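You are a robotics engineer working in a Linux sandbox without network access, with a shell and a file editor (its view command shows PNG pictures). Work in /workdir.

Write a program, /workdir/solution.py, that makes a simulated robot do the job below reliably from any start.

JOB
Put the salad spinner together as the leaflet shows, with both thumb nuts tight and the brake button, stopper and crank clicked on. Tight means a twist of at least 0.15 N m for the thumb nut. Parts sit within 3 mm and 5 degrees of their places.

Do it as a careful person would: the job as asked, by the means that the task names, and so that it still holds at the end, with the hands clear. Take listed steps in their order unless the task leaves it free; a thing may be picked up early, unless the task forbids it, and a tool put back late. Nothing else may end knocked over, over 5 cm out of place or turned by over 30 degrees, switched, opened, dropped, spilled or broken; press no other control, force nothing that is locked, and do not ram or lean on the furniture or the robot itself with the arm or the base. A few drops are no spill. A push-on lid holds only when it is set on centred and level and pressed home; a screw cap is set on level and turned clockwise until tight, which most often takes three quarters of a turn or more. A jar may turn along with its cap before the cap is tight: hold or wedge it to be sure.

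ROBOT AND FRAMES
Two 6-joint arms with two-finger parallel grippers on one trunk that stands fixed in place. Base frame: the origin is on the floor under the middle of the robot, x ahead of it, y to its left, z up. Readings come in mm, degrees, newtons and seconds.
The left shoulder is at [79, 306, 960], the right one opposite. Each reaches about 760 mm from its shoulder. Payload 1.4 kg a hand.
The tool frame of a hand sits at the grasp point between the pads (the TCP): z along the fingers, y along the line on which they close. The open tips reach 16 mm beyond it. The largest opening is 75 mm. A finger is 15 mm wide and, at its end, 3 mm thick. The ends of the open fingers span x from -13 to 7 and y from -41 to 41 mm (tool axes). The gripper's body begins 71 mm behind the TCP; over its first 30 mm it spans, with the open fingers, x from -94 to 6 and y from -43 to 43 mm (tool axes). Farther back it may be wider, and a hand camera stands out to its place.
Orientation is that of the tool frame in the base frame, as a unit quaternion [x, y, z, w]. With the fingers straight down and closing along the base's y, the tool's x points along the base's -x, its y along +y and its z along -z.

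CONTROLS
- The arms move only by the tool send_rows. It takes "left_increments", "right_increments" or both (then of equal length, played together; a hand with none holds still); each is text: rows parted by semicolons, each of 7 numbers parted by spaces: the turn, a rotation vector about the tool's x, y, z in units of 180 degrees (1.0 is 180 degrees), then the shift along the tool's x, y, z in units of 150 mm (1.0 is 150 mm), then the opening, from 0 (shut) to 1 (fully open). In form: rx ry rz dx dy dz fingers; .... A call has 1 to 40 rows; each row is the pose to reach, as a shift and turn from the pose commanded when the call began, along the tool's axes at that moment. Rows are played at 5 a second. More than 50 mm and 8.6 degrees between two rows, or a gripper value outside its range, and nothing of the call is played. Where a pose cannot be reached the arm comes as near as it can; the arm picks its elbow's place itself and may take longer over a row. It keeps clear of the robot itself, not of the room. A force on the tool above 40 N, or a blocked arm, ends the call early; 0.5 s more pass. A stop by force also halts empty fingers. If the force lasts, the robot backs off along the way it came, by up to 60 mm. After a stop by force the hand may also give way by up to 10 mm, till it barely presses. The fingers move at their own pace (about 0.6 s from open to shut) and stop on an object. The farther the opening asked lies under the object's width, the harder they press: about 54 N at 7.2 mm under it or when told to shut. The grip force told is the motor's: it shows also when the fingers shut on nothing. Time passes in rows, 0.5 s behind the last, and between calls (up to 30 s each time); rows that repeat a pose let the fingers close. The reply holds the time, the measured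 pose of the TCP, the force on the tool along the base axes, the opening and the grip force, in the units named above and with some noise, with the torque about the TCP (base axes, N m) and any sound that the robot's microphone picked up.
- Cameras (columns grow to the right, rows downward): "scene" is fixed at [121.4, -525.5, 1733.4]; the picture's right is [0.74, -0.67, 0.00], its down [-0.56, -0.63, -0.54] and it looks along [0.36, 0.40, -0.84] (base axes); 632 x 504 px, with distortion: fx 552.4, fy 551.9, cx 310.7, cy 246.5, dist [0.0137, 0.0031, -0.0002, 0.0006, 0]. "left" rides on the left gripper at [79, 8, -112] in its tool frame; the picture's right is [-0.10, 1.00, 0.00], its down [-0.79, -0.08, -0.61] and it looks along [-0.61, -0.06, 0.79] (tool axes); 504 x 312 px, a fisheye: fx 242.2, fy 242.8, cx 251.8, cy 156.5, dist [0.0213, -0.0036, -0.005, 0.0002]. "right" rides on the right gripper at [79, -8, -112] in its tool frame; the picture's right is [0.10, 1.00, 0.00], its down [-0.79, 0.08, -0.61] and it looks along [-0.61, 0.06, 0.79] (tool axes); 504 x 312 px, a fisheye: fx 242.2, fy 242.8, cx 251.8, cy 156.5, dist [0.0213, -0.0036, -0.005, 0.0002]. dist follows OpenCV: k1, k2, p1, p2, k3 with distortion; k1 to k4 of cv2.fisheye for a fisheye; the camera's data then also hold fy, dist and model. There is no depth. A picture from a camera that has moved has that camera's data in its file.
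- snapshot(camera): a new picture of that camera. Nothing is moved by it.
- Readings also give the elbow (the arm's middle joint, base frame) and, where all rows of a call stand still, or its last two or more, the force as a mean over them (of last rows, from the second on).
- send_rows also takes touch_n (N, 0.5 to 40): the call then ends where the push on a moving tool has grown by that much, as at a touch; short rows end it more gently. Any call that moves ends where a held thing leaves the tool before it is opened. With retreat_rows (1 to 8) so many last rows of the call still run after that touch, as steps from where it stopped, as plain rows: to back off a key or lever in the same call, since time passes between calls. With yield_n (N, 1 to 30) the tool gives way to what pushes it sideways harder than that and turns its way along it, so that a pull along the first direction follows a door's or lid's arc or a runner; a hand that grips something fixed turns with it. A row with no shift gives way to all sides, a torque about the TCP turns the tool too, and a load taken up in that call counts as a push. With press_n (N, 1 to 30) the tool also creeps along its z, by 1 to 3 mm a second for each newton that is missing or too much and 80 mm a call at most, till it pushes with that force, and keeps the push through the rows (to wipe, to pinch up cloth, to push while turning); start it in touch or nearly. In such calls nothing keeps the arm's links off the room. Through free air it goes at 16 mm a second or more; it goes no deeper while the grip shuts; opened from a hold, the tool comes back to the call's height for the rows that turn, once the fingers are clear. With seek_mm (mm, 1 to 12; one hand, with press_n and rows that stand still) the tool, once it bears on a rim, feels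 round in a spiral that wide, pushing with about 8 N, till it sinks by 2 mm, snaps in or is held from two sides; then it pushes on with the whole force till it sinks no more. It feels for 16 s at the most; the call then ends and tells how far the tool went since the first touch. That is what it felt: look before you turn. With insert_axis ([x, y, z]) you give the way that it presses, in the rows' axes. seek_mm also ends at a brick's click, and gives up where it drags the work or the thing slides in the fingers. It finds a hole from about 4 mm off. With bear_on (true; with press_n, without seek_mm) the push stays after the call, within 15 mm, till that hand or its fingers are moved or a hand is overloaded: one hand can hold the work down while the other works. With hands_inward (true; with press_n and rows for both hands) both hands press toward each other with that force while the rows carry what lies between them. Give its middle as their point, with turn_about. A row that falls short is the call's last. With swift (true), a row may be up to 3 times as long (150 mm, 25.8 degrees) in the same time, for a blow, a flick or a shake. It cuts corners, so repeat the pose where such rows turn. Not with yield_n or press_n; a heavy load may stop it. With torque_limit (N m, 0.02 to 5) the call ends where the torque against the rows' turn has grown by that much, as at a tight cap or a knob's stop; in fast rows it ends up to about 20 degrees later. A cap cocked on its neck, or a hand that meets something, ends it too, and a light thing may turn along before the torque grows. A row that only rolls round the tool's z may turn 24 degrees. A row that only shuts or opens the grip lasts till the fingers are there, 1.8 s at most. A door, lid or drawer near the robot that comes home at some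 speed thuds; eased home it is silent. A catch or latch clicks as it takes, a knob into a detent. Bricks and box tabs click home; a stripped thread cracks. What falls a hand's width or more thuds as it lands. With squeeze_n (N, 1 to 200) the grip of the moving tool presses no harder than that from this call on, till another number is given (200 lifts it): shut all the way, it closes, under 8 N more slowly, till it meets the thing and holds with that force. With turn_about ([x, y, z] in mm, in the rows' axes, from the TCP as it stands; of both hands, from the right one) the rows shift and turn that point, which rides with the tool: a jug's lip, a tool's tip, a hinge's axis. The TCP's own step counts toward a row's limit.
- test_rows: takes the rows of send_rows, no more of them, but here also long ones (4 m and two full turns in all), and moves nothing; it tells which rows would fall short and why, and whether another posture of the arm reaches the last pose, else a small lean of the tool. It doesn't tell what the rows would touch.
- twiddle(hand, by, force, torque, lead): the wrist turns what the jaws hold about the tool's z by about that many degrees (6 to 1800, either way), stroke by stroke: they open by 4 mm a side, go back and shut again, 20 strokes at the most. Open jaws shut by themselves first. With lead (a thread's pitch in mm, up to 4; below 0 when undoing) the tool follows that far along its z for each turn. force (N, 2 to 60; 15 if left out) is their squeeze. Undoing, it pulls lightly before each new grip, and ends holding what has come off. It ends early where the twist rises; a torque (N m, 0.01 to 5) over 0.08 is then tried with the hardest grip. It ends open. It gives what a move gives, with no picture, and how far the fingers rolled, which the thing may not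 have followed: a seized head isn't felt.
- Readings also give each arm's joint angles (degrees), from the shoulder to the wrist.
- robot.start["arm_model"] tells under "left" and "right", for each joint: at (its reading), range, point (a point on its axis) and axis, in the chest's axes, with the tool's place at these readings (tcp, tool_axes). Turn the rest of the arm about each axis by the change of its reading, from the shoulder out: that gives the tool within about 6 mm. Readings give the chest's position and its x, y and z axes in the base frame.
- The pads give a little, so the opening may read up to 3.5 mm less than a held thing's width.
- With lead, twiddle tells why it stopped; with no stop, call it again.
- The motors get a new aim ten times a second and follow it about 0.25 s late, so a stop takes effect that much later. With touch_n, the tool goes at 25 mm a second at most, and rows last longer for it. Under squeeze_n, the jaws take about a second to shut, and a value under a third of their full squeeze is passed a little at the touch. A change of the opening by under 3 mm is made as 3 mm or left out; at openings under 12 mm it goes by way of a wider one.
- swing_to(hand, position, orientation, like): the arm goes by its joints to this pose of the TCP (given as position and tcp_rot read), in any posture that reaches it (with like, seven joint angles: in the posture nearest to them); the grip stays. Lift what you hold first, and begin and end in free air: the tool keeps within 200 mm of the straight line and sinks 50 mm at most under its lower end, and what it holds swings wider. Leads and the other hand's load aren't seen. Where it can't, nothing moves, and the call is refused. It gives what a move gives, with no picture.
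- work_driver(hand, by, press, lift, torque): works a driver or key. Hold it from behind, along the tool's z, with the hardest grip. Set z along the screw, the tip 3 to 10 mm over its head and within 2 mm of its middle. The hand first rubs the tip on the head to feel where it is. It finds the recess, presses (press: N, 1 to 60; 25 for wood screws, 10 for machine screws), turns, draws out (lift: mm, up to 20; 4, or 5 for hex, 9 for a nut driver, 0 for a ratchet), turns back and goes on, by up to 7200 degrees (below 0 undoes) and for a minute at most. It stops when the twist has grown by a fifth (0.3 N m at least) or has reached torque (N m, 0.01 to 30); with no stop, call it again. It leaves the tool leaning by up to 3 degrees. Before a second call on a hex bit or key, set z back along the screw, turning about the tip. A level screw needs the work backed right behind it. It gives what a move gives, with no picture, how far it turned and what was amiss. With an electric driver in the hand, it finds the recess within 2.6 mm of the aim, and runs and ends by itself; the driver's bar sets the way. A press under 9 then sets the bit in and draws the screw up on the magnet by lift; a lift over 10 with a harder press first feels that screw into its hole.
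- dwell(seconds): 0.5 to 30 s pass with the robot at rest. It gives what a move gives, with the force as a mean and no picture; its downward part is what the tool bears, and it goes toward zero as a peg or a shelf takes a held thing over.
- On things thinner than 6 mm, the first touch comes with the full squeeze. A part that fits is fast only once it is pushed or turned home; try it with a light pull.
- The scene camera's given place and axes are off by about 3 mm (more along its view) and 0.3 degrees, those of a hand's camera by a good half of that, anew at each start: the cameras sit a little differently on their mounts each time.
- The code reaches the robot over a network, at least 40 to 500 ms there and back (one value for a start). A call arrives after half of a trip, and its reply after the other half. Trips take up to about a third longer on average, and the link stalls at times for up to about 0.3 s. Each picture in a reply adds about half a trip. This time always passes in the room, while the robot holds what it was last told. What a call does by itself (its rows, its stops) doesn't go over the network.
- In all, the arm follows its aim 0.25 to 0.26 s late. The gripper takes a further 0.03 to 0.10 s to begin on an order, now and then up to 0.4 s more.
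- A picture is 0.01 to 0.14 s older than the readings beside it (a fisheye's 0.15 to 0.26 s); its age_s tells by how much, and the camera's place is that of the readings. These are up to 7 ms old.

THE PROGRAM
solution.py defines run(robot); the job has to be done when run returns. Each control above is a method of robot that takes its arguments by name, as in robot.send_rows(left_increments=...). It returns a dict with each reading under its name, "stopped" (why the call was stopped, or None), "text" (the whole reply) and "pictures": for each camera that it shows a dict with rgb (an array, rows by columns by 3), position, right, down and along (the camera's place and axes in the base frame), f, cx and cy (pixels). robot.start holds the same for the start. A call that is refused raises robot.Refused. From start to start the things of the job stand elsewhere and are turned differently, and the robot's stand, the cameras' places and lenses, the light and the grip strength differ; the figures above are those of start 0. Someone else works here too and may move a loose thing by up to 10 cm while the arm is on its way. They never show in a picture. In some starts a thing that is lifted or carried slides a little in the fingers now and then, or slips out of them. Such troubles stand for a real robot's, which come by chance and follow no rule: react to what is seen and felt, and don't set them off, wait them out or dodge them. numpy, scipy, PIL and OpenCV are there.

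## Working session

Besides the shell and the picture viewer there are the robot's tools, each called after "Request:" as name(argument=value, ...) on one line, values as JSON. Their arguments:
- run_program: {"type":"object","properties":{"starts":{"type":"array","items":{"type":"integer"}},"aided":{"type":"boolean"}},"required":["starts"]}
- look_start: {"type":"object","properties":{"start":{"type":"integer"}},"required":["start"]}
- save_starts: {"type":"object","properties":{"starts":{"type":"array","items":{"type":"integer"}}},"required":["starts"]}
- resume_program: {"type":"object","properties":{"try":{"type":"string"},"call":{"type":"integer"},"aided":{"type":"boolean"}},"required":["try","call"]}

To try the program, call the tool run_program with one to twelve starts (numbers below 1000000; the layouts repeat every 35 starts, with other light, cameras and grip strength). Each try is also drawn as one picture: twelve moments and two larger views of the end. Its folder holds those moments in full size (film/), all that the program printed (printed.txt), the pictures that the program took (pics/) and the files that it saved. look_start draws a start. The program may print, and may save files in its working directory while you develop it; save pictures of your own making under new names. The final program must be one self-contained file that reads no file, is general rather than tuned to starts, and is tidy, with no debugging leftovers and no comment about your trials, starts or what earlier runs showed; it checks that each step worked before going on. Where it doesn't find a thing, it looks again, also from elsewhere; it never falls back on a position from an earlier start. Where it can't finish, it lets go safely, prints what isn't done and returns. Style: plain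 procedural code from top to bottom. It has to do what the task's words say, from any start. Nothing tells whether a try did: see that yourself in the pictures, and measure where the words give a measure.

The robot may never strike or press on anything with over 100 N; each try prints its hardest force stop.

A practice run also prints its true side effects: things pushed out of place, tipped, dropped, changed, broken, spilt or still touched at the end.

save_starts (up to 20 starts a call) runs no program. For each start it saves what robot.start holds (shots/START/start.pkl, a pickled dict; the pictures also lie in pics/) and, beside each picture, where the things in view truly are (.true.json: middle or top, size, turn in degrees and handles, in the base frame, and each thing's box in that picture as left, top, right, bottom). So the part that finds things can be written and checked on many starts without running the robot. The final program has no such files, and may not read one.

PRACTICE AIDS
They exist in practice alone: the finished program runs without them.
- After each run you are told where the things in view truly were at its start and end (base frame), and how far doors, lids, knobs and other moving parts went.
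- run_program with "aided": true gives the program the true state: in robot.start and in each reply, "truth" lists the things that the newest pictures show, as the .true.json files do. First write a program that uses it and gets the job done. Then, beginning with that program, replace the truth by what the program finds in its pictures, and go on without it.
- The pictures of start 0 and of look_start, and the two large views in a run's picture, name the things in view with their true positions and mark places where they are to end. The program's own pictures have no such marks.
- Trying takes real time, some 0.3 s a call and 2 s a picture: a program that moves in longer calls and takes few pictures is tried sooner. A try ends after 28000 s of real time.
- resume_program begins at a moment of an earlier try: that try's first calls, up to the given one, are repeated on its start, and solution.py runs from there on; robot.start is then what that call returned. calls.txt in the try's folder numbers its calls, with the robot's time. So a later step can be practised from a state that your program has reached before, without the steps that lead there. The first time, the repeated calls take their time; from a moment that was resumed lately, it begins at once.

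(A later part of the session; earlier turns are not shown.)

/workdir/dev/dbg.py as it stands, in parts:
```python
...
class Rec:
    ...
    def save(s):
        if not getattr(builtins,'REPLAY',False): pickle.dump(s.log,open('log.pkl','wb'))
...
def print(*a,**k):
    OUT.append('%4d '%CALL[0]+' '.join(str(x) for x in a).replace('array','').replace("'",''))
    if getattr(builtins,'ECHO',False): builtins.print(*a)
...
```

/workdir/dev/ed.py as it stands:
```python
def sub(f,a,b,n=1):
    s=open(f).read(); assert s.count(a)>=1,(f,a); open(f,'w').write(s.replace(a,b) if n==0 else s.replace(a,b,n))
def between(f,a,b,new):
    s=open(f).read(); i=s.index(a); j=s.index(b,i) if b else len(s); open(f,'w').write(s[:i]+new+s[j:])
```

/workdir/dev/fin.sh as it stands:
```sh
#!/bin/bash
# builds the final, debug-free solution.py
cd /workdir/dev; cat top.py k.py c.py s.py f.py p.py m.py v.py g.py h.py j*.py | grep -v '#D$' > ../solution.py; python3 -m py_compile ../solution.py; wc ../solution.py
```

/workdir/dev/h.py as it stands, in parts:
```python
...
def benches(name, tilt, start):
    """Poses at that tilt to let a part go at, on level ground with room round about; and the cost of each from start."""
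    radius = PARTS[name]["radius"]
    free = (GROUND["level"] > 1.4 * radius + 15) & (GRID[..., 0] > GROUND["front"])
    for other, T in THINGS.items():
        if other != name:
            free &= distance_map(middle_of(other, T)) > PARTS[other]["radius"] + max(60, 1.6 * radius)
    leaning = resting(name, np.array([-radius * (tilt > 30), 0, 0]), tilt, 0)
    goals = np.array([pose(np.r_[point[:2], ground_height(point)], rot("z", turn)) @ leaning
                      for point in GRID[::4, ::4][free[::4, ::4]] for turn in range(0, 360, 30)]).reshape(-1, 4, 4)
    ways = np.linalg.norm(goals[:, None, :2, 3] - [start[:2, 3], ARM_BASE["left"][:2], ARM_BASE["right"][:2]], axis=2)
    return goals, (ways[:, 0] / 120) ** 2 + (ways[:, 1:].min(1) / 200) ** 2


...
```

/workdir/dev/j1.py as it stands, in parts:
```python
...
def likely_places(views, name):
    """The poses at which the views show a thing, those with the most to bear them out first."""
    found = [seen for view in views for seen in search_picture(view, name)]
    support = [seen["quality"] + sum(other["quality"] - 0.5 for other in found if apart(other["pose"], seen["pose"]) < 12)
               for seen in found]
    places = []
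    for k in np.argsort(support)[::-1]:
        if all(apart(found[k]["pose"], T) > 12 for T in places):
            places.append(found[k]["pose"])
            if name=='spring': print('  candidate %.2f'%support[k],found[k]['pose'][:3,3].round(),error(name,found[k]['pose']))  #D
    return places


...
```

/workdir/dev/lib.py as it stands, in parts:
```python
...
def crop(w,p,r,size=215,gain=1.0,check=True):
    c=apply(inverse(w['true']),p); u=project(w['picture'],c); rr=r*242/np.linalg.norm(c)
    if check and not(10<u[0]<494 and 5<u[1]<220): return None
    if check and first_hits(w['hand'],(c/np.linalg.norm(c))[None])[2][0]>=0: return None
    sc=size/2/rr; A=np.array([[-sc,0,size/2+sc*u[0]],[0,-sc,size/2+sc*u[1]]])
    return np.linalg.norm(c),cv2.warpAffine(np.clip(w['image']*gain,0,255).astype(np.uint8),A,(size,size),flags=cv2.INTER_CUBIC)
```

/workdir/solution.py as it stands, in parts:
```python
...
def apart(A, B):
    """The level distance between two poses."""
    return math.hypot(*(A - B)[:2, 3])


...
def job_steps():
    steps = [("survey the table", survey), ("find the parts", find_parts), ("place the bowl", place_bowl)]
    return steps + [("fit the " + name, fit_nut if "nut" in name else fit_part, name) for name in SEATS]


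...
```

```bash
cd /workdir/dev; python3 - <<'EOF'
from ed import *
sub('h.py',"on level ground with room round about; and the cost of each from start.","on level ground with room round it; and the cost of each from start.")
sub('j1.py','''    support = [seen["quality"] + sum(other["quality"] - 0.5 for other in found if apart(other["pose"], seen["pose"]) < 12)
               for seen in found]''','''    support = [sum((other["quality"] - 0.5 for other in found if apart(other["pose"], seen["pose"]) < 12),
                   seen["quality"]) for seen in found]''')
EOF
./fin.sh; awk 'length>120' ../solution.py | wc -l; cd /workdir; python3 -c "import solution; print(len(solution.job_steps()))"; grep -n -i -E "debug|trial|#D|start [0-9]|truth|pickle|open\(" solution.py; cp solution.py dev/final_v1.py
```

```text
  2139  13708 105630 ../solution.py
0
15
```

Request:
run_program(starts=[1003,1004,1005,1006,1007,1008,1009,1010,1011,1012,1013,1014])

```text
start 1003: the program ran to its end; ended at 2375 s after 929 calls; force stops 0; side effects: none; picture: runs/049_start1003/film.png
truly, at the start (base frame, mm): spinner bowl middle [471.0, -5.0, 790.0], turned -84.0 degrees; spinner basket middle [516.0, 314.0, 792.0], turned -89.0 degrees; spinner lid middle [511.0, -268.0, 758.0], turned -98.0 degrees; yellow pinion middle [389.0, 347.0, 755.0], turned -89.0 degrees; blue idler gear middle [391.0, 277.0, 755.0], turned -89.0 degrees; white drive gear middle [392.0, 192.0, 766.0], turned -89.0 degrees; gear cover middle [519.0, 172.0, 753.0], turned -89.0 degrees; brake spring middle [515.0, -124.0, 753.0], turned 5.0 degrees; thumb nut middle [475.0, -411.0, 758.0], turned -98.0 degrees; thumb nut middle [418.0, -403.0, 758.0], turned -98.0 degrees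; crank wheel middle [547.0, -421.0, 761.0], turned -98.0 degrees; brake button middle [377.0, -301.0, 754.0], turned -98.0 degrees; rinse stopper middle [369.0, -357.0, 754.0], turned -98.0 degrees; first spinner tray middle [471.0, 253.0, 748.0], turned -89.0 degrees; second spinner tray middle [477.0, -310.0, 747.0], turned -98.0 degrees
truly, at the end (base frame, mm): spinner bowl middle [401.0, -9.0, 790.0], turned 163.0 degrees; spinner basket middle [400.0, -15.0, 798.0], turned -136.0 degrees; spinner lid middle [401.0, -8.0, 838.0], turned 163.0 degrees; white drive gear middle [348.0, 2.0, 850.0], turned -135.0 degrees; gear cover middle [374.0, -7.0, 843.0], turned 163.0 degrees; thumb nut middle [397.0, -62.0, 853.0], turned -77.0 degrees; thumb nut middle [425.0, 26.0, 853.0], turned -74.0 degrees; crank wheel middle [348.0, 2.0, 873.0], turned -17.0 degrees; brake button middle [451.0, -30.0, 854.0], turned -71.0 degrees; rinse stopper middle [382.0, 50.0, 845.0], turned -40.0 degrees; second spinner tray middle [477.0, -310.0, 747.0], turned -98.0 degrees; first spinner tray middle [471.0, 253.0, 748.0], turned -89.0 degrees
the salad spinner is put together

start 1004: the program ran to its end; ended at 2127 s after 882 calls; force stops 0; side effects: none; picture: runs/049_start1004/film.png
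truly, at the start (base frame, mm): spinner bowl middle [406.0, -7.0, 790.0], turned -7.0 degrees; spinner basket middle [475.0, 345.0, 792.0], turned -86.0 degrees; spinner lid middle [521.0, -274.0, 758.0], turned -103.0 degrees; yellow pinion middle [347.0, 372.0, 755.0], turned -86.0 degrees; blue idler gear middle [351.0, 302.0, 755.0], turned -86.0 degrees; white drive gear middle [357.0, 217.0, 766.0], turned -86.0 degrees; gear cover middle [484.0, 203.0, 753.0], turned -86.0 degrees; brake spring middle [303.0, -177.0, 753.0], turned -122.0 degrees; thumb nut middle [474.0, -414.0, 758.0], turned -103.0 degrees; thumb nut middle [417.0, -401.0, 758.0], turned -103.0 degrees; crank wheel middle [545.0, -429.0, 761.0], turned -103.0 degrees; brake button middle [385.0, -296.0, 754.0], turned -103.0 degrees; rinse stopper middle [373.0, -352.0, 754.0], turned -103.0 degrees; first spinner tray middle [433.0, 282.0, 748.0], turned -86.0 degrees; second spinner tray middle [484.0, -313.0, 747.0], turned -103.0 degrees
truly, at the end (base frame, mm): spinner bowl middle [405.0, -7.0, 790.0], turned -14.0 degrees; spinner basket middle [406.0, -2.0, 798.0], turned -132.0 degrees; spinner lid middle [404.0, -8.0, 838.0], turned -13.0 degrees; gear cover middle [431.0, -7.0, 843.0], turned -13.0 degrees; brake spring middle [353.0, 10.0, 847.0], turned -123.0 degrees; thumb nut middle [405.0, 46.0, 853.0], turned -80.0 degrees; thumb nut middle [383.0, -44.0, 853.0], turned -90.0 degrees; crank wheel middle [458.0, -14.0, 873.0], turned -72.0 degrees; brake button middle [353.0, 11.0, 854.0], turned -73.0 degrees; rinse stopper middle [428.0, -65.0, 845.0], turned -42.0 degrees; first spinner tray middle [433.0, 283.0, 748.0], turned -87.0 degrees; second spinner tray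 middle [484.0, -313.0, 747.0], turned -103.0 degrees
the salad spinner is put together

start 1005: the program ran to its end; ended at 2635 s after 1039 calls; force stops 0; side effects: none; picture: runs/049_start1005/film.png
truly, at the start (base frame, mm): spinner bowl middle [536.0, -18.0, 790.0], turned -97.0 degrees; spinner basket middle [560.0, 363.0, 792.0], turned -89.0 degrees; spinner lid middle [611.0, -267.0, 758.0], turned -97.0 degrees; yellow pinion middle [433.0, 395.0, 755.0], turned -89.0 degrees; blue idler gear middle [435.0, 325.0, 755.0], turned -89.0 degrees; white drive gear middle [437.0, 240.0, 766.0], turned -89.0 degrees; gear cover middle [564.0, 221.0, 753.0], turned -89.0 degrees; brake spring middle [454.0, -189.0, 753.0], turned -68.0 degrees; thumb nut middle [578.0, -410.0, 758.0], turned -97.0 degrees; thumb nut middle [521.0, -404.0, 758.0], turned -97.0 degrees; crank wheel middle [651.0, -419.0, 761.0], turned -97.0 degrees; brake button middle [478.0, -303.0, 754.0], turned -97.0 degrees; rinse stopper middle [472.0, -360.0, 754.0], turned -97.0 degrees; second spinner tray middle [578.0, -310.0, 747.0], turned -97.0 degrees; first spinner tray middle [516.0, 302.0, 748.0], turned -89.0 degrees
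truly, at the end (base frame, mm): spinner bowl middle [452.0, 10.0, 790.0], turned -14.0 degrees; spinner basket middle [453.0, 15.0, 798.0], turned -134.0 degrees; spinner lid middle [451.0, 9.0, 838.0], turned -14.0 degrees; white drive gear middle [505.0, 1.0, 850.0], turned -126.0 degrees; gear cover middle [479.0, 8.0, 843.0], turned -14.0 degrees; thumb nut middle [452.0, 62.0, 853.0], turned -74.0 degrees; thumb nut middle [430.0, -27.0, 853.0], turned -94.0 degrees; crank wheel middle [505.0, 1.0, 873.0], turned -74.0 degrees; brake button middle [400.0, 28.0, 854.0], turned -53.0 degrees; rinse stopper middle [474.0, -48.0, 845.0], turned -36.0 degrees; first spinner tray middle [516.0, 302.0, 748.0], turned -89.0 degrees; second spinner tray middle [578.0, -309.0, 747.0], turned -97.0 degrees
trouble: the grip on the crank is wrong
the salad spinner is put together

start 1006: the program ran to its end; ended at 2163 s after 870 calls; force stops 0; side effects: none; picture: runs/049_start1006/film.png
truly, at the start (base frame, mm): spinner bowl middle [430.0, -146.0, 790.0], turned -87.0 degrees; spinner basket middle [411.0, 236.0, 792.0], turned -88.0 degrees; spinner lid middle [438.0, -375.0, 758.0], turned -84.0 degrees; yellow pinion middle [284.0, 267.0, 755.0], turned -88.0 degrees; blue idler gear middle [286.0, 197.0, 755.0], turned -88.0 degrees; white drive gear middle [290.0, 112.0, 766.0], turned -88.0 degrees; gear cover middle [416.0, 94.0, 753.0], turned -88.0 degrees; brake spring middle [254.0, -222.0, 753.0], turned 33.0 degrees; thumb nut middle [439.0, -522.0, 758.0], turned -84.0 degrees; thumb nut middle [381.0, -529.0, 758.0], turned -84.0 degrees; crank wheel middle [511.0, -514.0, 761.0], turned -84.0 degrees; brake button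 middle [317.0, -440.0, 754.0], turned -84.0 degrees; rinse stopper middle [323.0, -497.0, 754.0], turned -84.0 degrees; first spinner tray middle [367.0, 175.0, 748.0], turned -88.0 degrees; second spinner tray middle [416.0, -424.0, 747.0], turned -84.0 degrees
truly, at the end (base frame, mm): spinner bowl middle [313.0, -66.0, 790.0], turned 39.0 degrees; spinner basket middle [308.0, -62.0, 798.0], turned -142.0 degrees; spinner lid middle [312.0, -66.0, 838.0], turned 39.0 degrees; yellow pinion middle [308.0, -62.0, 839.0], turned -81.0 degrees; gear cover middle [330.0, -45.0, 843.0], turned 39.0 degrees; thumb nut middle [328.0, -105.0, 853.0], turned -44.0 degrees; thumb nut middle [269.0, -33.0, 853.0], turned -26.0 degrees; crank wheel middle [350.0, -28.0, 873.0], turned -21.0 degrees; brake button middle [266.0, -96.0, 854.0], turned 0.0 degrees; rinse stopper middle [371.0, -82.0, 845.0], turned -15.0 degrees; second spinner tray middle [416.0, -424.0, 747.0], turned -84.0 degrees; first spinner tray middle [367.0, 175.0, 748.0], turned -88.0 degrees; green napkin middle [571.0, 457.0, 757.0], its own corners [[652.0, 519.0, 741.0], [596.0, 418.0, 741.0], [578.0, 311.0, 741.0], [460.0, 539.0, 741.0]], 40% lying open
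the salad spinner is put together

start 1007: the program ran to its end; ended at 2176 s after 935 calls; force stops 0; side effects: none; picture: runs/049_start1007/film.png
truly, at the start (base frame, mm): spinner bowl middle [580.0, 41.0, 790.0], turned 83.0 degrees; spinner basket middle [572.0, 397.0, 792.0], turned -88.0 degrees; spinner lid middle [601.0, -240.0, 758.0], turned -90.0 degrees; yellow pinion middle [444.0, 427.0, 755.0], turned -88.0 degrees; blue idler gear middle [447.0, 357.0, 755.0], turned -88.0 degrees; white drive gear middle [451.0, 272.0, 766.0], turned -88.0 degrees; gear cover middle [577.0, 255.0, 753.0], turned -88.0 degrees; brake spring middle [450.0, -20.0, 753.0], turned -94.0 degrees; thumb nut middle [586.0, -386.0, 758.0], turned -90.0 degrees; thumb nut middle [528.0, -386.0, 758.0], turned -90.0 degrees; crank wheel middle [659.0, -385.0, 761.0], turned -90.0 degrees; brake button middle [473.0, -292.0, 754.0], turned -90.0 degrees; rinse stopper middle [474.0, -349.0, 754.0], turned -90.0 degrees; first spinner tray middle [528.0, 335.0, 748.0], turned -88.0 degrees; second spinner tray middle [573.0, -286.0, 747.0], turned -90.0 degrees
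truly, at the end (base frame, mm): spinner bowl middle [439.0, 102.0, 790.0], turned -31.0 degrees; spinner basket middle [442.0, 107.0, 798.0], turned -151.0 degrees; spinner lid middle [439.0, 101.0, 838.0], turned -31.0 degrees; white drive gear middle [488.0, 78.0, 850.0], turned -85.0 degrees; gear cover middle [464.0, 93.0, 843.0], turned -31.0 degrees; brake spring middle [396.0, 134.0, 847.0], turned -124.0 degrees; thumb nut middle [456.0, 152.0, 853.0], turned -63.0 degrees; thumb nut middle [408.0, 74.0, 853.0], turned -69.0 degrees; crank wheel middle [488.0, 78.0, 873.0], turned -29.0 degrees; brake button middle [396.0, 135.0, 854.0], turned -23.0 degrees; rinse stopper middle [443.0, 40.0, 845.0], turned -45.0 degrees; first spinner tray middle [528.0, 336.0, 748.0], turned -88.0 degrees; second spinner tray middle [572.0, -286.0, 747.0], turned -90.0 degrees
trouble: the button isn't where it was
the salad spinner is put together

start 1008: the program ran to its end; ended at 2327 s after 908 calls; force stops 0; side effects: none; picture: runs/049_start1008/film.png
truly, at the start (base frame, mm): spinner bowl middle [514.0, 54.0, 790.0], turned -89.0 degrees; spinner basket middle [556.0, 369.0, 792.0], turned -90.0 degrees; spinner lid middle [542.0, -197.0, 758.0], turned -83.0 degrees; yellow pinion middle [430.0, 405.0, 755.0], turned -90.0 degrees; blue idler gear middle [430.0, 335.0, 755.0], turned -90.0 degrees; white drive gear middle [429.0, 250.0, 766.0], turned -90.0 degrees; gear cover middle [555.0, 227.0, 753.0], turned -90.0 degrees; brake spring middle [368.0, -60.0, 753.0], turned 108.0 degrees; thumb nut middle [545.0, -343.0, 758.0], turned -83.0 degrees; thumb nut middle [487.0, -351.0, 758.0], turned -83.0 degrees; crank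 wheel middle [617.0, -334.0, 761.0], turned -83.0 degrees; brake button middle [422.0, -263.0, 754.0], turned -83.0 degrees; rinse stopper middle [429.0, -320.0, 754.0], turned -83.0 degrees; first spinner tray middle [510.0, 310.0, 748.0], turned -90.0 degrees; second spinner tray middle [520.0, -246.0, 747.0], turned -83.0 degrees
truly, at the end (base frame, mm): spinner bowl middle [422.0, 86.0, 790.0], turned -120.0 degrees; spinner basket middle [426.0, 83.0, 798.0], turned -122.0 degrees; spinner lid middle [421.0, 86.0, 838.0], turned -120.0 degrees; white drive gear middle [400.0, 36.0, 850.0], turned -116.0 degrees; gear cover middle [413.0, 59.0, 843.0], turned -120.0 degrees; brake spring middle [453.0, 129.0, 847.0], turned 121.0 degrees; thumb nut middle [393.0, 116.0, 853.0], turned -47.0 degrees; thumb nut middle [472.0, 70.0, 853.0], turned -62.0 degrees; crank wheel middle [400.0, 36.0, 873.0], turned -59.0 degrees; brake button middle [453.0, 129.0, 854.0], turned -39.0 degrees; rinse stopper middle [360.0, 79.0, 845.0], turned -23.0 degrees; first spinner tray middle [510.0, 310.0, 748.0], turned -91.0 degrees; second spinner tray middle [519.0, -246.0, 747.0], turned -83.0 degrees
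the salad spinner is put together

start 1009: the program ran to its end; ended at 2437 s after 913 calls; force stops 0; side effects: none; picture: runs/049_start1009/film.png
truly, at the start (base frame, mm): spinner bowl middle [408.0, -146.0, 790.0], turned 65.0 degrees; spinner basket middle [469.0, 197.0, 792.0], turned -90.0 degrees; spinner lid middle [480.0, -395.0, 758.0], turned -78.0 degrees; yellow pinion middle [343.0, 232.0, 755.0], turned -90.0 degrees; blue idler gear middle [343.0, 162.0, 755.0], turned -90.0 degrees; white drive gear middle [343.0, 77.0, 766.0], turned -90.0 degrees; gear cover middle [468.0, 55.0, 753.0], turned -90.0 degrees; brake spring middle [565.0, -233.0, 753.0], turned -15.0 degrees; thumb nut middle [494.0, -542.0, 758.0], turned -78.0 degrees; thumb nut middle [437.0, -553.0, 758.0], turned -78.0 degrees; crank wheel middle [565.0, -527.0, 761.0], turned -78.0 degrees; brake button middle [365.0, -471.0, 754.0], turned -78.0 degrees; rinse stopper middle [376.0, -527.0, 754.0], turned -78.0 degrees; first spinner tray middle [423.0, 137.0, 748.0], turned -90.0 degrees; second spinner tray middle [462.0, -446.0, 747.0], turned -78.0 degrees
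truly, at the end (base frame, mm): spinner bowl middle [354.0, -114.0, 790.0], turned 51.0 degrees; spinner basket middle [349.0, -110.0, 798.0], turned -129.0 degrees; spinner lid middle [353.0, -115.0, 838.0], turned 51.0 degrees; gear cover middle [366.0, -89.0, 843.0], turned 51.0 degrees; brake spring middle [315.0, -154.0, 847.0], turned 8.0 degrees; thumb nut middle [305.0, -92.0, 853.0], turned -40.0 degrees; thumb nut middle [377.0, -149.0, 853.0], turned -65.0 degrees; crank wheel middle [383.0, -69.0, 873.0], turned -10.0 degrees; brake button middle [315.0, -153.0, 854.0], turned -12.0 degrees; rinse stopper middle [415.0, -118.0, 845.0], turned 4.0 degrees; second spinner tray middle [461.0, -446.0, 747.0], turned -79.0 degrees; first spinner tray middle [423.0, 138.0, 748.0], turned -90.0 degrees; green napkin middle [621.0, 408.0, 757.0], its own corners [[702.0, 469.0, 741.0], [646.0, 368.0, 741.0], [628.0, 262.0, 741.0], [509.0, 489.0, 741.0]], 40% lying open
the salad spinner is put together

start 1010: the program ran to its end; ended at 2399 s after 913 calls; force stops 0; side effects: none; picture: runs/049_start1010/film.png
truly, at the start (base frame, mm): spinner bowl middle [372.0, -15.0, 790.0], turned -113.0 degrees; spinner basket middle [489.0, 340.0, 792.0], turned -88.0 degrees; spinner lid middle [504.0, -268.0, 758.0], turned -81.0 degrees; yellow pinion middle [362.0, 370.0, 755.0], turned -88.0 degrees; blue idler gear middle [365.0, 300.0, 755.0], turned -88.0 degrees; white drive gear middle [368.0, 215.0, 766.0], turned -88.0 degrees; gear cover middle [495.0, 198.0, 753.0], turned -88.0 degrees; brake spring middle [551.0, -81.0, 753.0], turned -74.0 degrees; thumb nut middle [510.0, -415.0, 758.0], turned -81.0 degrees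; thumb nut middle [453.0, -423.0, 758.0], turned -81.0 degrees; crank wheel middle [583.0, -404.0, 761.0], turned -81.0 degrees; brake button middle [385.0, -337.0, 754.0], turned -81.0 degrees; rinse stopper middle [394.0, -394.0, 754.0], turned -81.0 degrees; second spinner tray middle [484.0, -317.0, 747.0], turned -81.0 degrees; first spinner tray middle [446.0, 278.0, 748.0], turned -88.0 degrees
truly, at the end (base frame, mm): spinner bowl middle [371.0, -16.0, 790.0], turned -112.0 degrees; spinner basket middle [376.0, -18.0, 798.0], turned -111.0 degrees; spinner lid middle [371.0, -16.0, 838.0], turned -112.0 degrees; white drive gear middle [356.0, -68.0, 850.0], turned -113.0 degrees; gear cover middle [367.0, -43.0, 843.0], turned -112.0 degrees; brake spring middle [398.0, 31.0, 847.0], turned -64.0 degrees; thumb nut middle [339.0, 10.0, 853.0], turned -54.0 degrees; thumb nut middle [424.0, -25.0, 853.0], turned -54.0 degrees; crank wheel middle [356.0, -68.0, 873.0], turned -50.0 degrees; brake button middle [397.0, 31.0, 854.0], turned -28.0 degrees; rinse stopper middle [311.0, -31.0, 845.0], turned -14.0 degrees; first spinner tray middle [445.0, 279.0, 748.0], turned -88.0 degrees; second spinner tray middle [483.0, -318.0, 747.0], turned -81.0 degrees
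the salad spinner is put together

start 1011: the program ran to its end; ended at 2472 s after 956 calls; force stops 0; side effects: none; picture: runs/049_start1011/film.png
truly, at the start (base frame, mm): spinner bowl middle [598.0, 43.0, 790.0], turned 76.0 degrees; spinner basket middle [583.0, 399.0, 792.0], turned -89.0 degrees; spinner lid middle [597.0, -210.0, 758.0], turned -76.0 degrees; yellow pinion middle [456.0, 432.0, 755.0], turned -89.0 degrees; blue idler gear middle [458.0, 362.0, 755.0], turned -89.0 degrees; white drive gear middle [459.0, 277.0, 766.0], turned -89.0 degrees; gear cover middle [586.0, 257.0, 753.0], turned -89.0 degrees; brake spring middle [422.0, -35.0, 753.0], turned 81.0 degrees; thumb nut middle [617.0, -355.0, 758.0], turned -76.0 degrees; thumb nut middle [561.0, -369.0, 758.0], turned -76.0 degrees; crank wheel middle [688.0, -338.0, 761.0], turned -76.0 degrees; brake button middle [485.0, -290.0, 754.0], turned -76.0 degrees; rinse stopper middle [499.0, -346.0, 754.0], turned -76.0 degrees; first spinner tray middle [538.0, 338.0, 748.0], turned -89.0 degrees; second spinner tray middle [581.0, -261.0, 747.0], turned -76.0 degrees
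truly, at the end (base frame, mm): spinner bowl middle [467.0, 101.0, 790.0], turned -1.0 degrees; spinner basket middle [467.0, 107.0, 798.0], turned -122.0 degrees; spinner lid middle [467.0, 100.0, 838.0], turned -1.0 degrees; gear cover middle [494.0, 106.0, 843.0], turned -1.0 degrees; thumb nut middle [456.0, 152.0, 853.0], turned -38.0 degrees; thumb nut middle [454.0, 60.0, 853.0], turned -43.0 degrees; crank wheel middle [521.0, 105.0, 873.0], turned 1.0 degrees; brake button middle [413.0, 107.0, 854.0], turned -31.0 degrees; rinse stopper middle [502.0, 50.0, 845.0], turned -4.0 degrees; first spinner tray middle [538.0, 338.0, 748.0], turned -89.0 degrees; second spinner tray middle [580.0, -261.0, 747.0], turned -76.0 degrees
the salad spinner is put together

start 1012: the program ran to its end; ended at 2231 s after 898 calls; force stops 0; side effects: none; picture: runs/049_start1012/film.png
truly, at the start (base frame, mm): spinner bowl middle [466.0, -53.0, 790.0], turned 0.0 degrees; spinner basket middle [546.0, 295.0, 792.0], turned -90.0 degrees; spinner lid middle [513.0, -333.0, 758.0], turned -79.0 degrees; yellow pinion middle [420.0, 330.0, 755.0], turned -90.0 degrees; blue idler gear middle [420.0, 260.0, 755.0], turned -90.0 degrees; white drive gear middle [420.0, 175.0, 766.0], turned -90.0 degrees; gear cover middle [546.0, 153.0, 753.0], turned -90.0 degrees; brake spring middle [434.0, -194.0, 753.0], turned -1.0 degrees; thumb nut middle [525.0, -479.0, 758.0], turned -79.0 degrees; thumb nut middle [468.0, -490.0, 758.0], turned -79.0 degrees; crank wheel middle [597.0, -465.0, 761.0], turned -79.0 degrees; brake button middle [397.0, -407.0, 754.0], turned -79.0 degrees; rinse stopper middle [408.0, -463.0, 754.0], turned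 -79.0 degrees; second spinner tray middle [494.0, -383.0, 747.0], turned -79.0 degrees; first spinner tray middle [500.0, 235.0, 748.0], turned -90.0 degrees; green napkin middle [671.0, 507.0, 757.0], its own corners [[752.0, 569.0, 741.0], [696.0, 468.0, 741.0], [678.0, 361.0, 741.0], [560.0, 589.0, 741.0]], 40% lying open
truly, at the end (base frame, mm): spinner bowl middle [410.0, -15.0, 790.0], turned 7.0 degrees; spinner basket middle [410.0, -9.0, 798.0], turned -113.0 degrees; spinner lid middle [411.0, -16.0, 838.0], turned 7.0 degrees; white drive gear middle [464.0, -3.0, 850.0], turned -115.0 degrees; gear cover middle [438.0, -6.0, 843.0], turned 7.0 degrees; brake spring middle [357.0, -17.0, 847.0], turned 23.0 degrees; thumb nut middle [404.0, -57.0, 853.0], turned -52.0 degrees; thumb nut middle [392.0, 34.0, 853.0], turned -35.0 degrees; crank wheel middle [464.0, -3.0, 873.0], turned -51.0 degrees; brake button middle [356.0, -17.0, 854.0], turned -13.0 degrees; rinse stopper middle [453.0, -61.0, 845.0], turned -27.0 degrees; second spinner tray middle [494.0, -383.0, 747.0], turned -79.0 degrees; first spinner tray middle [500.0, 235.0, 748.0], turned -90.0 degrees
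the salad spinner is put together

start 1013: the program ran to its end; ended at 2051 s after 894 calls; force stops 0; side effects: none; picture: runs/049_start1013/film.png
truly, at the start (base frame, mm): spinner bowl middle [386.0, -60.0, 790.0], turned -95.0 degrees; spinner basket middle [461.0, 267.0, 792.0], turned -91.0 degrees; spinner lid middle [448.0, -284.0, 758.0], turned -85.0 degrees; yellow pinion middle [335.0, 304.0, 755.0], turned -91.0 degrees; blue idler gear middle [334.0, 234.0, 755.0], turned -91.0 degrees; white drive gear middle [332.0, 149.0, 766.0], turned -91.0 degrees; gear cover middle [458.0, 125.0, 753.0], turned -91.0 degrees; brake spring middle [257.0, -209.0, 753.0], turned -109.0 degrees; thumb nut middle [445.0, -431.0, 758.0], turned -85.0 degrees; thumb nut middle [387.0, -436.0, 758.0], turned -85.0 degrees; crank wheel middle [518.0, -425.0, 761.0], turned -85.0 degrees; brake button middle [325.0, -345.0, 754.0], turned -85.0 degrees; rinse stopper middle [330.0, -402.0, 754.0], turned -85.0 degrees; first spinner tray middle [414.0, 207.0, 748.0], turned -91.0 degrees; second spinner tray middle [425.0, -332.0, 747.0], turned -85.0 degrees
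truly, at the end (base frame, mm): spinner bowl middle [332.0, -47.0, 790.0], turned -24.0 degrees; spinner basket middle [334.0, -41.0, 798.0], turned -143.0 degrees; spinner lid middle [331.0, -47.0, 838.0], turned -23.0 degrees; gear cover middle [359.0, -52.0, 843.0], turned -23.0 degrees; brake spring middle [284.0, -19.0, 847.0], turned 0.0 degrees; thumb nut middle [341.0, 6.0, 853.0], turned -44.0 degrees; thumb nut middle [305.0, -78.0, 853.0], turned -44.0 degrees; crank wheel middle [383.0, -62.0, 873.0], turned -25.0 degrees; brake button middle [284.0, -19.0, 854.0], turned -48.0 degrees; rinse stopper middle [345.0, -107.0, 845.0], turned -19.0 degrees; second spinner tray middle [424.0, -332.0, 747.0], turned -85.0 degrees; first spinner tray middle [413.0, 207.0, 748.0], turned -91.0 degrees; green napkin middle [571.0, 507.0, 757.0], its own corners [[652.0, 569.0, 741.0], [596.0, 468.0, 741.0], [578.0, 361.0, 741.0], [460.0, 589.0, 741.0]], 40% lying open
the salad spinner is put together

start 1014: the program ran to its end; ended at 2410 s after 940 calls; force stops 0; side effects: none; picture: runs/049_start1014/film.png
truly, at the start (base frame, mm): spinner bowl middle [464.0, -1.0, 790.0], turned 112.0 degrees; spinner basket middle [567.0, 343.0, 792.0], turned -92.0 degrees; spinner lid middle [586.0, -247.0, 758.0], turned -91.0 degrees; yellow pinion middle [443.0, 383.0, 755.0], turned -92.0 degrees; blue idler gear middle [440.0, 313.0, 755.0], turned -92.0 degrees; white drive gear middle [437.0, 228.0, 766.0], turned -92.0 degrees; gear cover middle [562.0, 202.0, 753.0], turned -92.0 degrees; brake spring middle [438.0, -212.0, 757.0], turned -48.0 degrees; thumb nut middle [569.0, -393.0, 758.0], turned -91.0 degrees; thumb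 nut middle [511.0, -392.0, 758.0], turned -91.0 degrees; crank wheel middle [642.0, -393.0, 761.0], turned -91.0 degrees; brake button middle [458.0, -296.0, 754.0], turned -91.0 degrees; rinse stopper middle [457.0, -353.0, 754.0], turned -91.0 degrees; first spinner tray middle [519.0, 285.0, 748.0], turned -92.0 degrees; second spinner tray middle [558.0, -293.0, 747.0], turned -91.0 degrees
truly, at the end (base frame, mm): spinner bowl middle [454.0, 36.0, 790.0], turned 41.0 degrees; spinner basket middle [450.0, 41.0, 798.0], turned -139.0 degrees; spinner lid middle [454.0, 35.0, 838.0], turned 41.0 degrees; gear cover middle [469.0, 58.0, 843.0], turned 41.0 degrees; thumb nut middle [410.0, 67.0, 853.0], turned -72.0 degrees; thumb nut middle [471.0, -2.0, 853.0], turned -75.0 degrees; crank wheel middle [490.0, 76.0, 873.0], turned -17.0 degrees; brake button middle [409.0, 4.0, 854.0], turned -50.0 degrees; rinse stopper middle [514.0, 22.0, 845.0], turned -33.0 degrees; first spinner tray middle [519.0, 285.0, 748.0], turned -92.0 degrees; second spinner tray middle [557.0, -292.0, 747.0], turned -91.0 degrees
the salad spinner is put together
```

```bash
cd /workdir; ls runs/049_start1005; cat runs/049_start1005/printed.txt; tail -5 runs/049_start1005/calls.txt | cut -c1-300; ls runs/049_start1005/film; ls runs/049_start1005/pics | wc -l; grep -l -i -E "thud|crack" runs/049_*/calls.txt; df -h /workdir | tail -1
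```

```text
calls.txt
film
film.png
pics
printed.txt
solution.py
trouble: the grip on the crank is wrong
the salad spinner is put together
1035 2625.6 s send_rows
1036 2626.9 s send_rows
1037 2628.7 s send_rows
1038 2630.5 s send_rows
1039 2635.2 s send_rows
00_0s.png
01_53s.png
02_147s.png
03_233s.png
04_369s.png
05_579s.png
06_893s.png
07_1109s.png
08_1362s.png
09_1682s.png
10_2182s.png
11_2635s.png
326
/dev/vda        252G   19G   63G  23% /
```

View /workdir/runs/049_start1005/film.png

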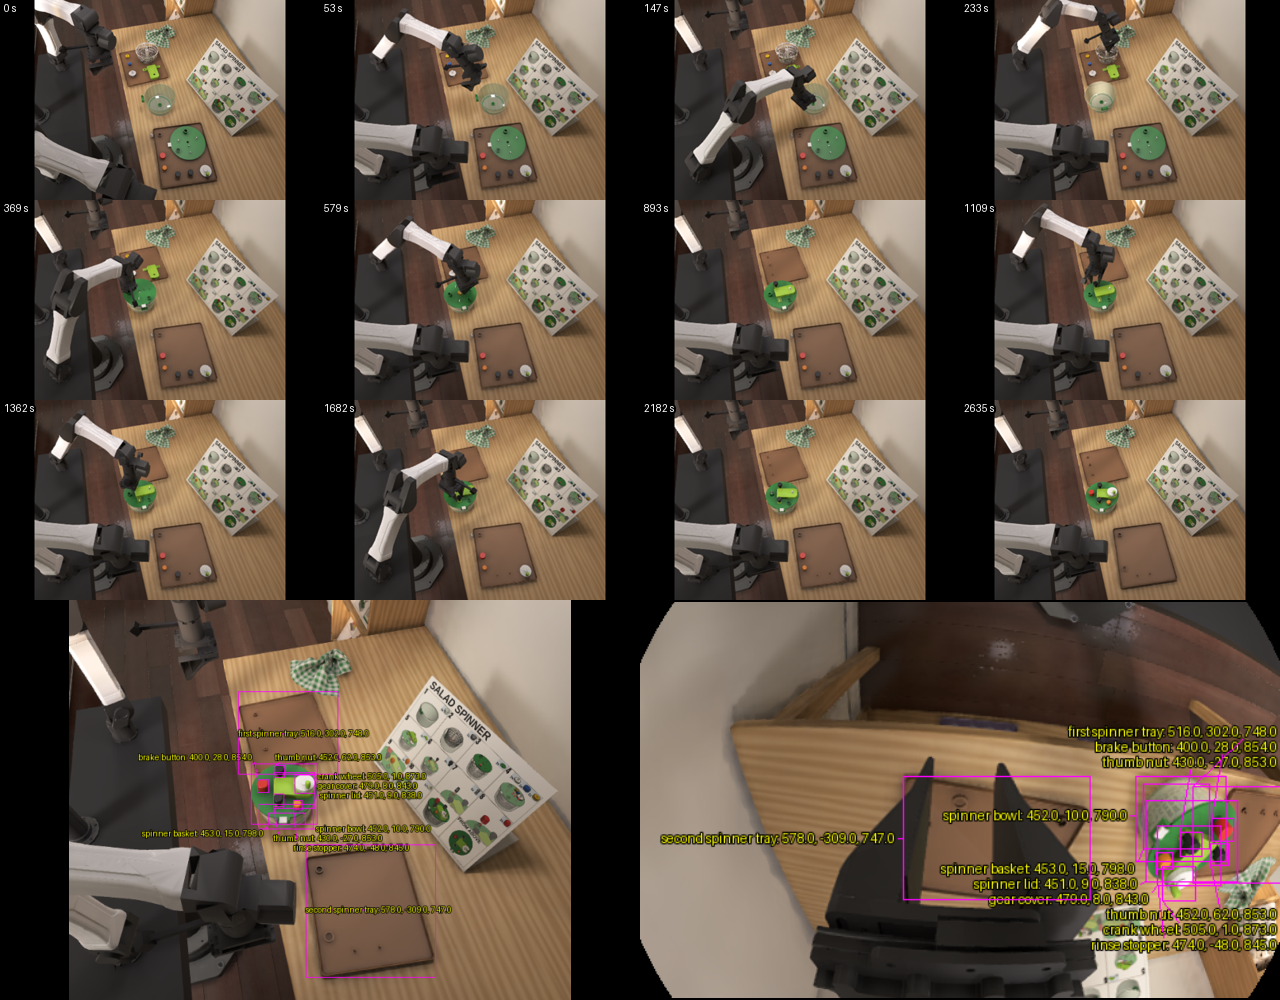

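```bash
cd /workdir/dev; cat > endcheck.py <<'EOF'
import numpy as np,sys
# per start: bowl(x,y,z,yaw) basket lid(x,y,z,yaw) cover(x,y,z,yaw) nut nut crank button stopper
NOM={'basket':[(0,0,798)],'cover':[(27,0,843)],'nut':[(-12,46,853),(-12,-46,853)],'crank':[(54,0,873)],'button':[(-54,0,854)],'stopper':[(36,-56.1,845)]}
def R(a): a=np.radians(a); return np.array([[np.cos(a),-np.sin(a)],[np.sin(a),np.cos(a)]])
for line in open(sys.argv[1]):
    s,*p=[np.array(x.split(),float) for x in line.split('|')]
    bowl,basket,lid,cover,n1,n2,crank,button,stopper=p
    o=lid[:2]+R(lid[3])@(0,6.3); ob=bowl[:2]+R(bowl[3])@(0,6.3)
    out=['lid %.1f/%.0f°'%(np.linalg.norm(np.r_[o-ob,lid[2]-838]),abs(lid[3]-bowl[3])),'coverturn %.0f°'%abs(cover[3]-lid[3])]
    for n,q in zip(['basket','cover','nut','nut','crank','button','stopper'],[basket,cover,n1,n2,crank,button,stopper]):
        l=np.r_[R(-lid[3])@(q[:2]-(ob if n=='basket' else o)),q[2]]
        out.append('%s %.1f'%(n,min(np.linalg.norm(l-m) for m in NOM[n])))
    print(int(s[0]),' '.join(out))
EOF
cat > end049.txt <<'EOF'
1003|401 -9 790 163|400 -15 798|401 -8 838 163|374 -7 843 163|397 -62 853|425 26 853|348 2 873|451 -30 854|382 50 845
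1004|405 -7 790 -14|406 -2 798|404 -8 838 -13|431 -7 843 -13|405 46 853|383 -44 853|458 -14 873|353 11 854|428 -65 845
1005|452 10 790 -14|453 15 798|451 9 838 -14|479 8 843 -14|452 62 853|430 -27 853|505 1 873|400 28 854|474 -48 845
1006|313 -66 790 39|308 -62 798|312 -66 838 39|330 -45 843 39|328 -105 853|269 -33 853|350 -28 873|266 -96 854|371 -82 845
1007|439 102 790 -31|442 107 798|439 101 838 -31|464 93 843 -31|456 152 853|408 74 853|488 78 873|396 135 854|443 40 845
1008|422 86 790 -120|426 83 798|421 86 838 -120|413 59 843 -120|393 116 853|472 70 853|400 36 873|453 129 854|360 79 845
1009|354 -114 790 51|349 -110 798|353 -115 838 51|366 -89 843 51|305 -92 853|377 -149 853|383 -69 873|315 -153 854|415 -118 845
1010|371 -16 790 -112|376 -18 798|371 -16 838 -112|367 -43 843 -112|339 10 853|424 -25 853|356 -68 873|397 31 854|311 -31 845
1011|467 101 790 -1|467 107 798|467 100 838 -1|494 106 843 -1|456 152 853|454 60 853|521 105 873|413 107 854|502 50 845
1012|410 -15 790 7|410 -9 798|411 -16 838 7|438 -6 843 7|404 -57 853|392 34 853|464 -3 873|356 -17 854|453 -61 845
1013|332 -47 790 -24|334 -41 798|331 -47 838 -23|359 -52 843 -23|341 6 853|305 -78 853|383 -62 873|284 -19 854|345 -107 845
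1014|454 36 790 41|450 41 798|454 35 838 41|469 58 843 41|410 67 853|471 -2 853|490 76 873|409 4 854|514 22 845
EOF
python3 endcheck.py end049.txt
cd /workdir; python3 - <<'EOF'
from PIL import Image
import glob
fs=sorted(glob.glob('runs/049_*/film/11_*.png'))
ims=[Image.open(f).convert('RGB') for f in fs]; print(ims[0].size)
W,H=420,335
M=Image.new('RGB',(4*W,3*H))
for k,i in enumerate(ims): M.paste(i.crop((120,30,560,480)).resize((W,H)),(k%4*W,k//4*H))
M.save('/tmp/a.png')
EOF
```

```text
1003 lid 1.0/0° coverturn 0° basket 0.8 cover 1.1 nut 0.5 nut 1.0 crank 0.5 button 0.3 stopper 0.9
1004 lid 1.5/1° coverturn 0° basket 1.2 cover 1.2 nut 1.0 nut 0.4 crank 0.0 button 0.7 stopper 0.4
1005 lid 1.4/0° coverturn 0° basket 1.2 cover 0.6 nut 0.6 nut 0.5 crank 1.1 button 0.2 stopper 0.1
1006 lid 1.0/0° coverturn 0° basket 1.4 cover 1.3 nut 0.7 nut 0.8 crank 0.9 button 0.9 stopper 0.3
1007 lid 1.0/0° coverturn 0° basket 0.5 cover 1.5 nut 0.3 nut 0.9 crank 0.8 button 0.8 stopper 1.2
1008 lid 1.0/0° coverturn 0° basket 1.5 cover 0.5 nut 0.5 nut 0.4 crank 0.6 button 0.8 stopper 0.7
1009 lid 1.4/0° coverturn 0° basket 0.1 cover 1.4 nut 0.6 nut 0.8 crank 0.9 button 0.9 stopper 0.7
1010 lid 0.0/0° coverturn 0° basket 0.9 cover 0.5 nut 0.3 nut 0.5 crank 0.7 button 0.7 stopper 0.4
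1011 lid 1.0/0° coverturn 0° basket 0.3 cover 0.2 nut 0.5 nut 0.6 crank 0.4 button 0.3 stopper 0.4
1012 lid 1.4/0° coverturn 0° basket 0.8 cover 1.1 nut 0.2 nut 0.8 crank 0.2 button 0.9 stopper 0.2
1013 lid 1.1/1° coverturn 0° basket 0.6 cover 0.7 nut 0.6 nut 1.0 crank 0.3 button 1.1 stopper 0.3
1014 lid 1.0/0° coverturn 0° basket 0.3 cover 1.4 nut 0.7 nut 0.8 crank 1.0 button 0.3 stopper 1.0
(640, 400)
```

View /tmp/a.png

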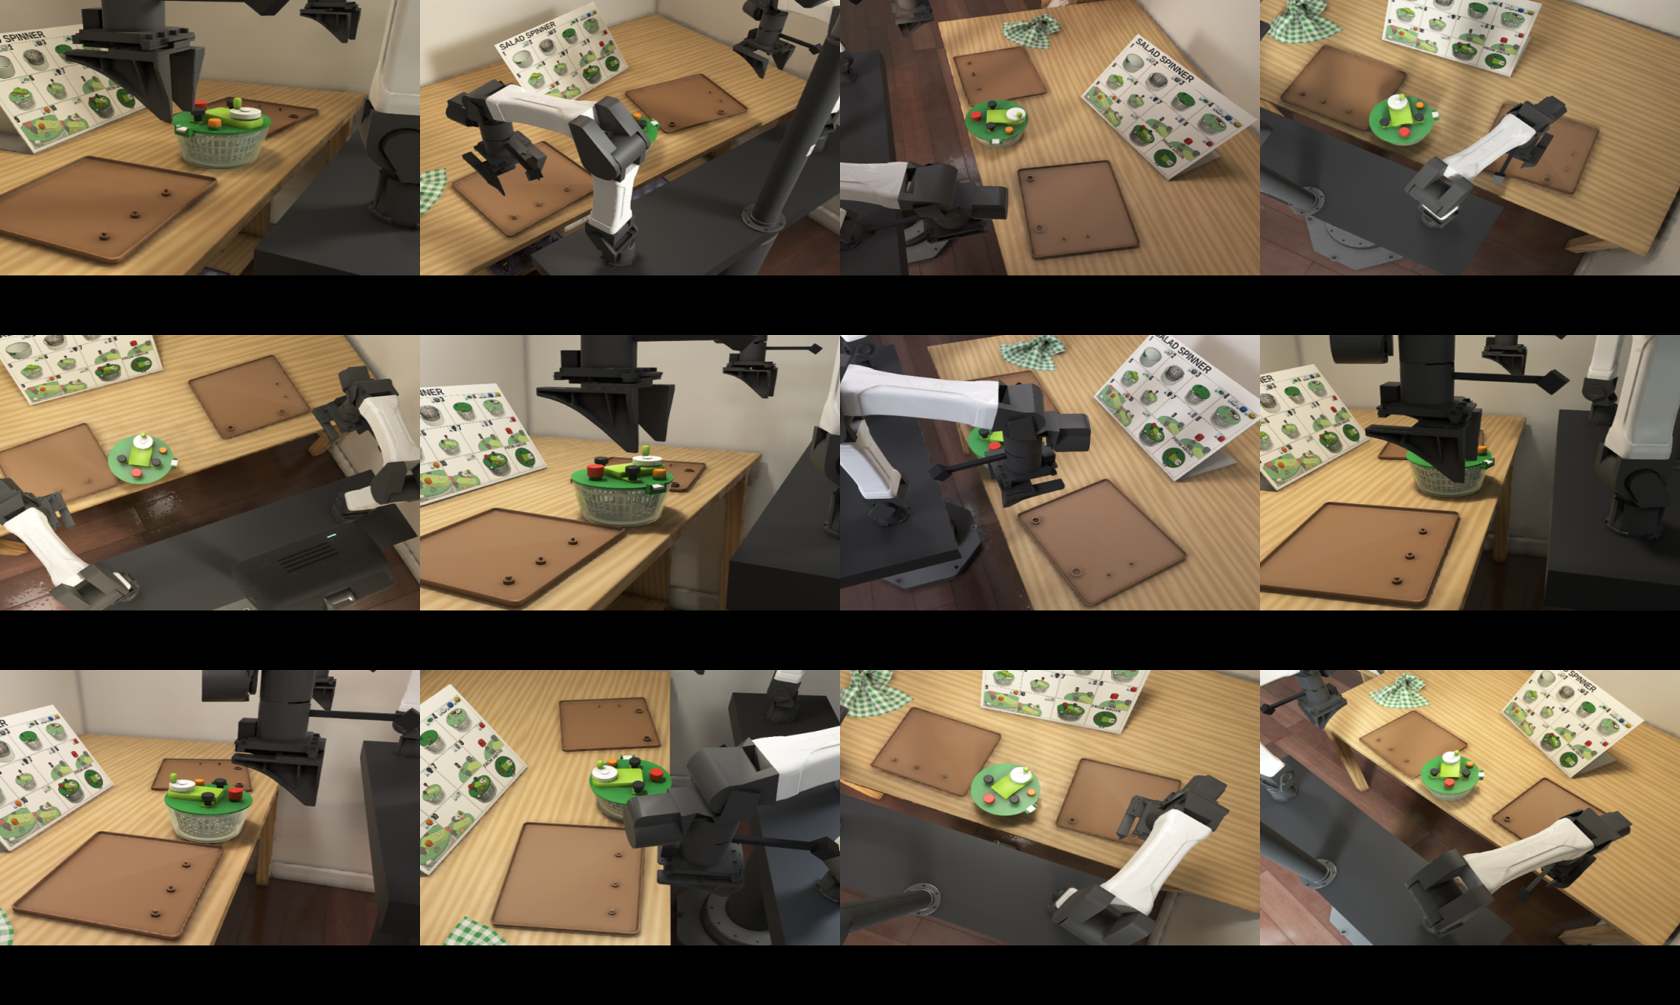

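```bash
cd /workdir; ls runs/049_start1005/pics | grep png | tail -24 | tr '\n' ' '; echo; ls runs/049_start1007/pics | grep png | tail -40 | tr '\n' ' '; grep -n snapshot runs/049_start1005/calls.txt | tail -24 | cut -d: -f2 | cut -d' ' -f1,2 | tr '\n' ';'
python3 - <<'EOF'
from PIL import Image,ImageDraw
import glob
def mont(run,sl,out):
    fs=sorted(glob.glob('runs/%s/pics/*.png'%run))[sl]
    W,H=403,250; M=Image.new('RGB',(4*W,(len(fs)+3)//4*H))
    for k,f in enumerate(fs):
        i=Image.open(f).convert('RGB').resize((W,H)); ImageDraw.Draw(i).text((4,4),f.split('/')[-1],fill='yellow'); M.paste(i,(k%4*W,k//4*H))
    M.save(out)
mont('049_start1005',slice(-16,None),'/tmp/a.png'); mont('049_start1007',slice(-30,-14),'/tmp/b.png')
EOF
```

```text
829_right.png 846_right.png 862_right.png 874_right.png 876_right.png 879_right.png 881_right.png 889_right.png 891_right.png 893_right.png 907_right.png 923_left.png 927_right.png 929_right.png 931_right.png 941_right.png 943_right.png 945_right.png 964_right.png 984_right.png 986_right.png 988_right.png 997_right.png 999_right.png 
733_left.png 747_left.png 762_left.png 777_left.png 792_left.png 807_left.png 822_left.png 831_left.png 834_right.png 836_right.png 838_right.png 846_right.png 848_right.png 851_right.png 870_left.png 873_right.png 875_right.png 881_left.png 884_right.png 886_right.png 888_right.png 890_right.png 893_right.png 895_right.png 897_right.png 903_right.png 905_right.png 907_right.png 928_right.png 930_right.png 932_right.png 938_right.png 941_right.png 943_right.png 963_right.png 965_right.png 967_right.png 976_right.png 978_right.png 980_right.png 876 2221.8;878 2224.1;897 2278.2;916 2329.4;918 2331.7;920 2333.8;929 2358.8;931 2363.5;933 2365.8;953 2423.2;955 2425.9;957 2428.2;972 2465.5;975 2474.4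;977 2476.5;979 2479.6;981 2483.8;983 2486.9;985 2491.8;987 2493.9;996 2513.1;998 2519.0;1000 2521.4;1022 2583.7;
```

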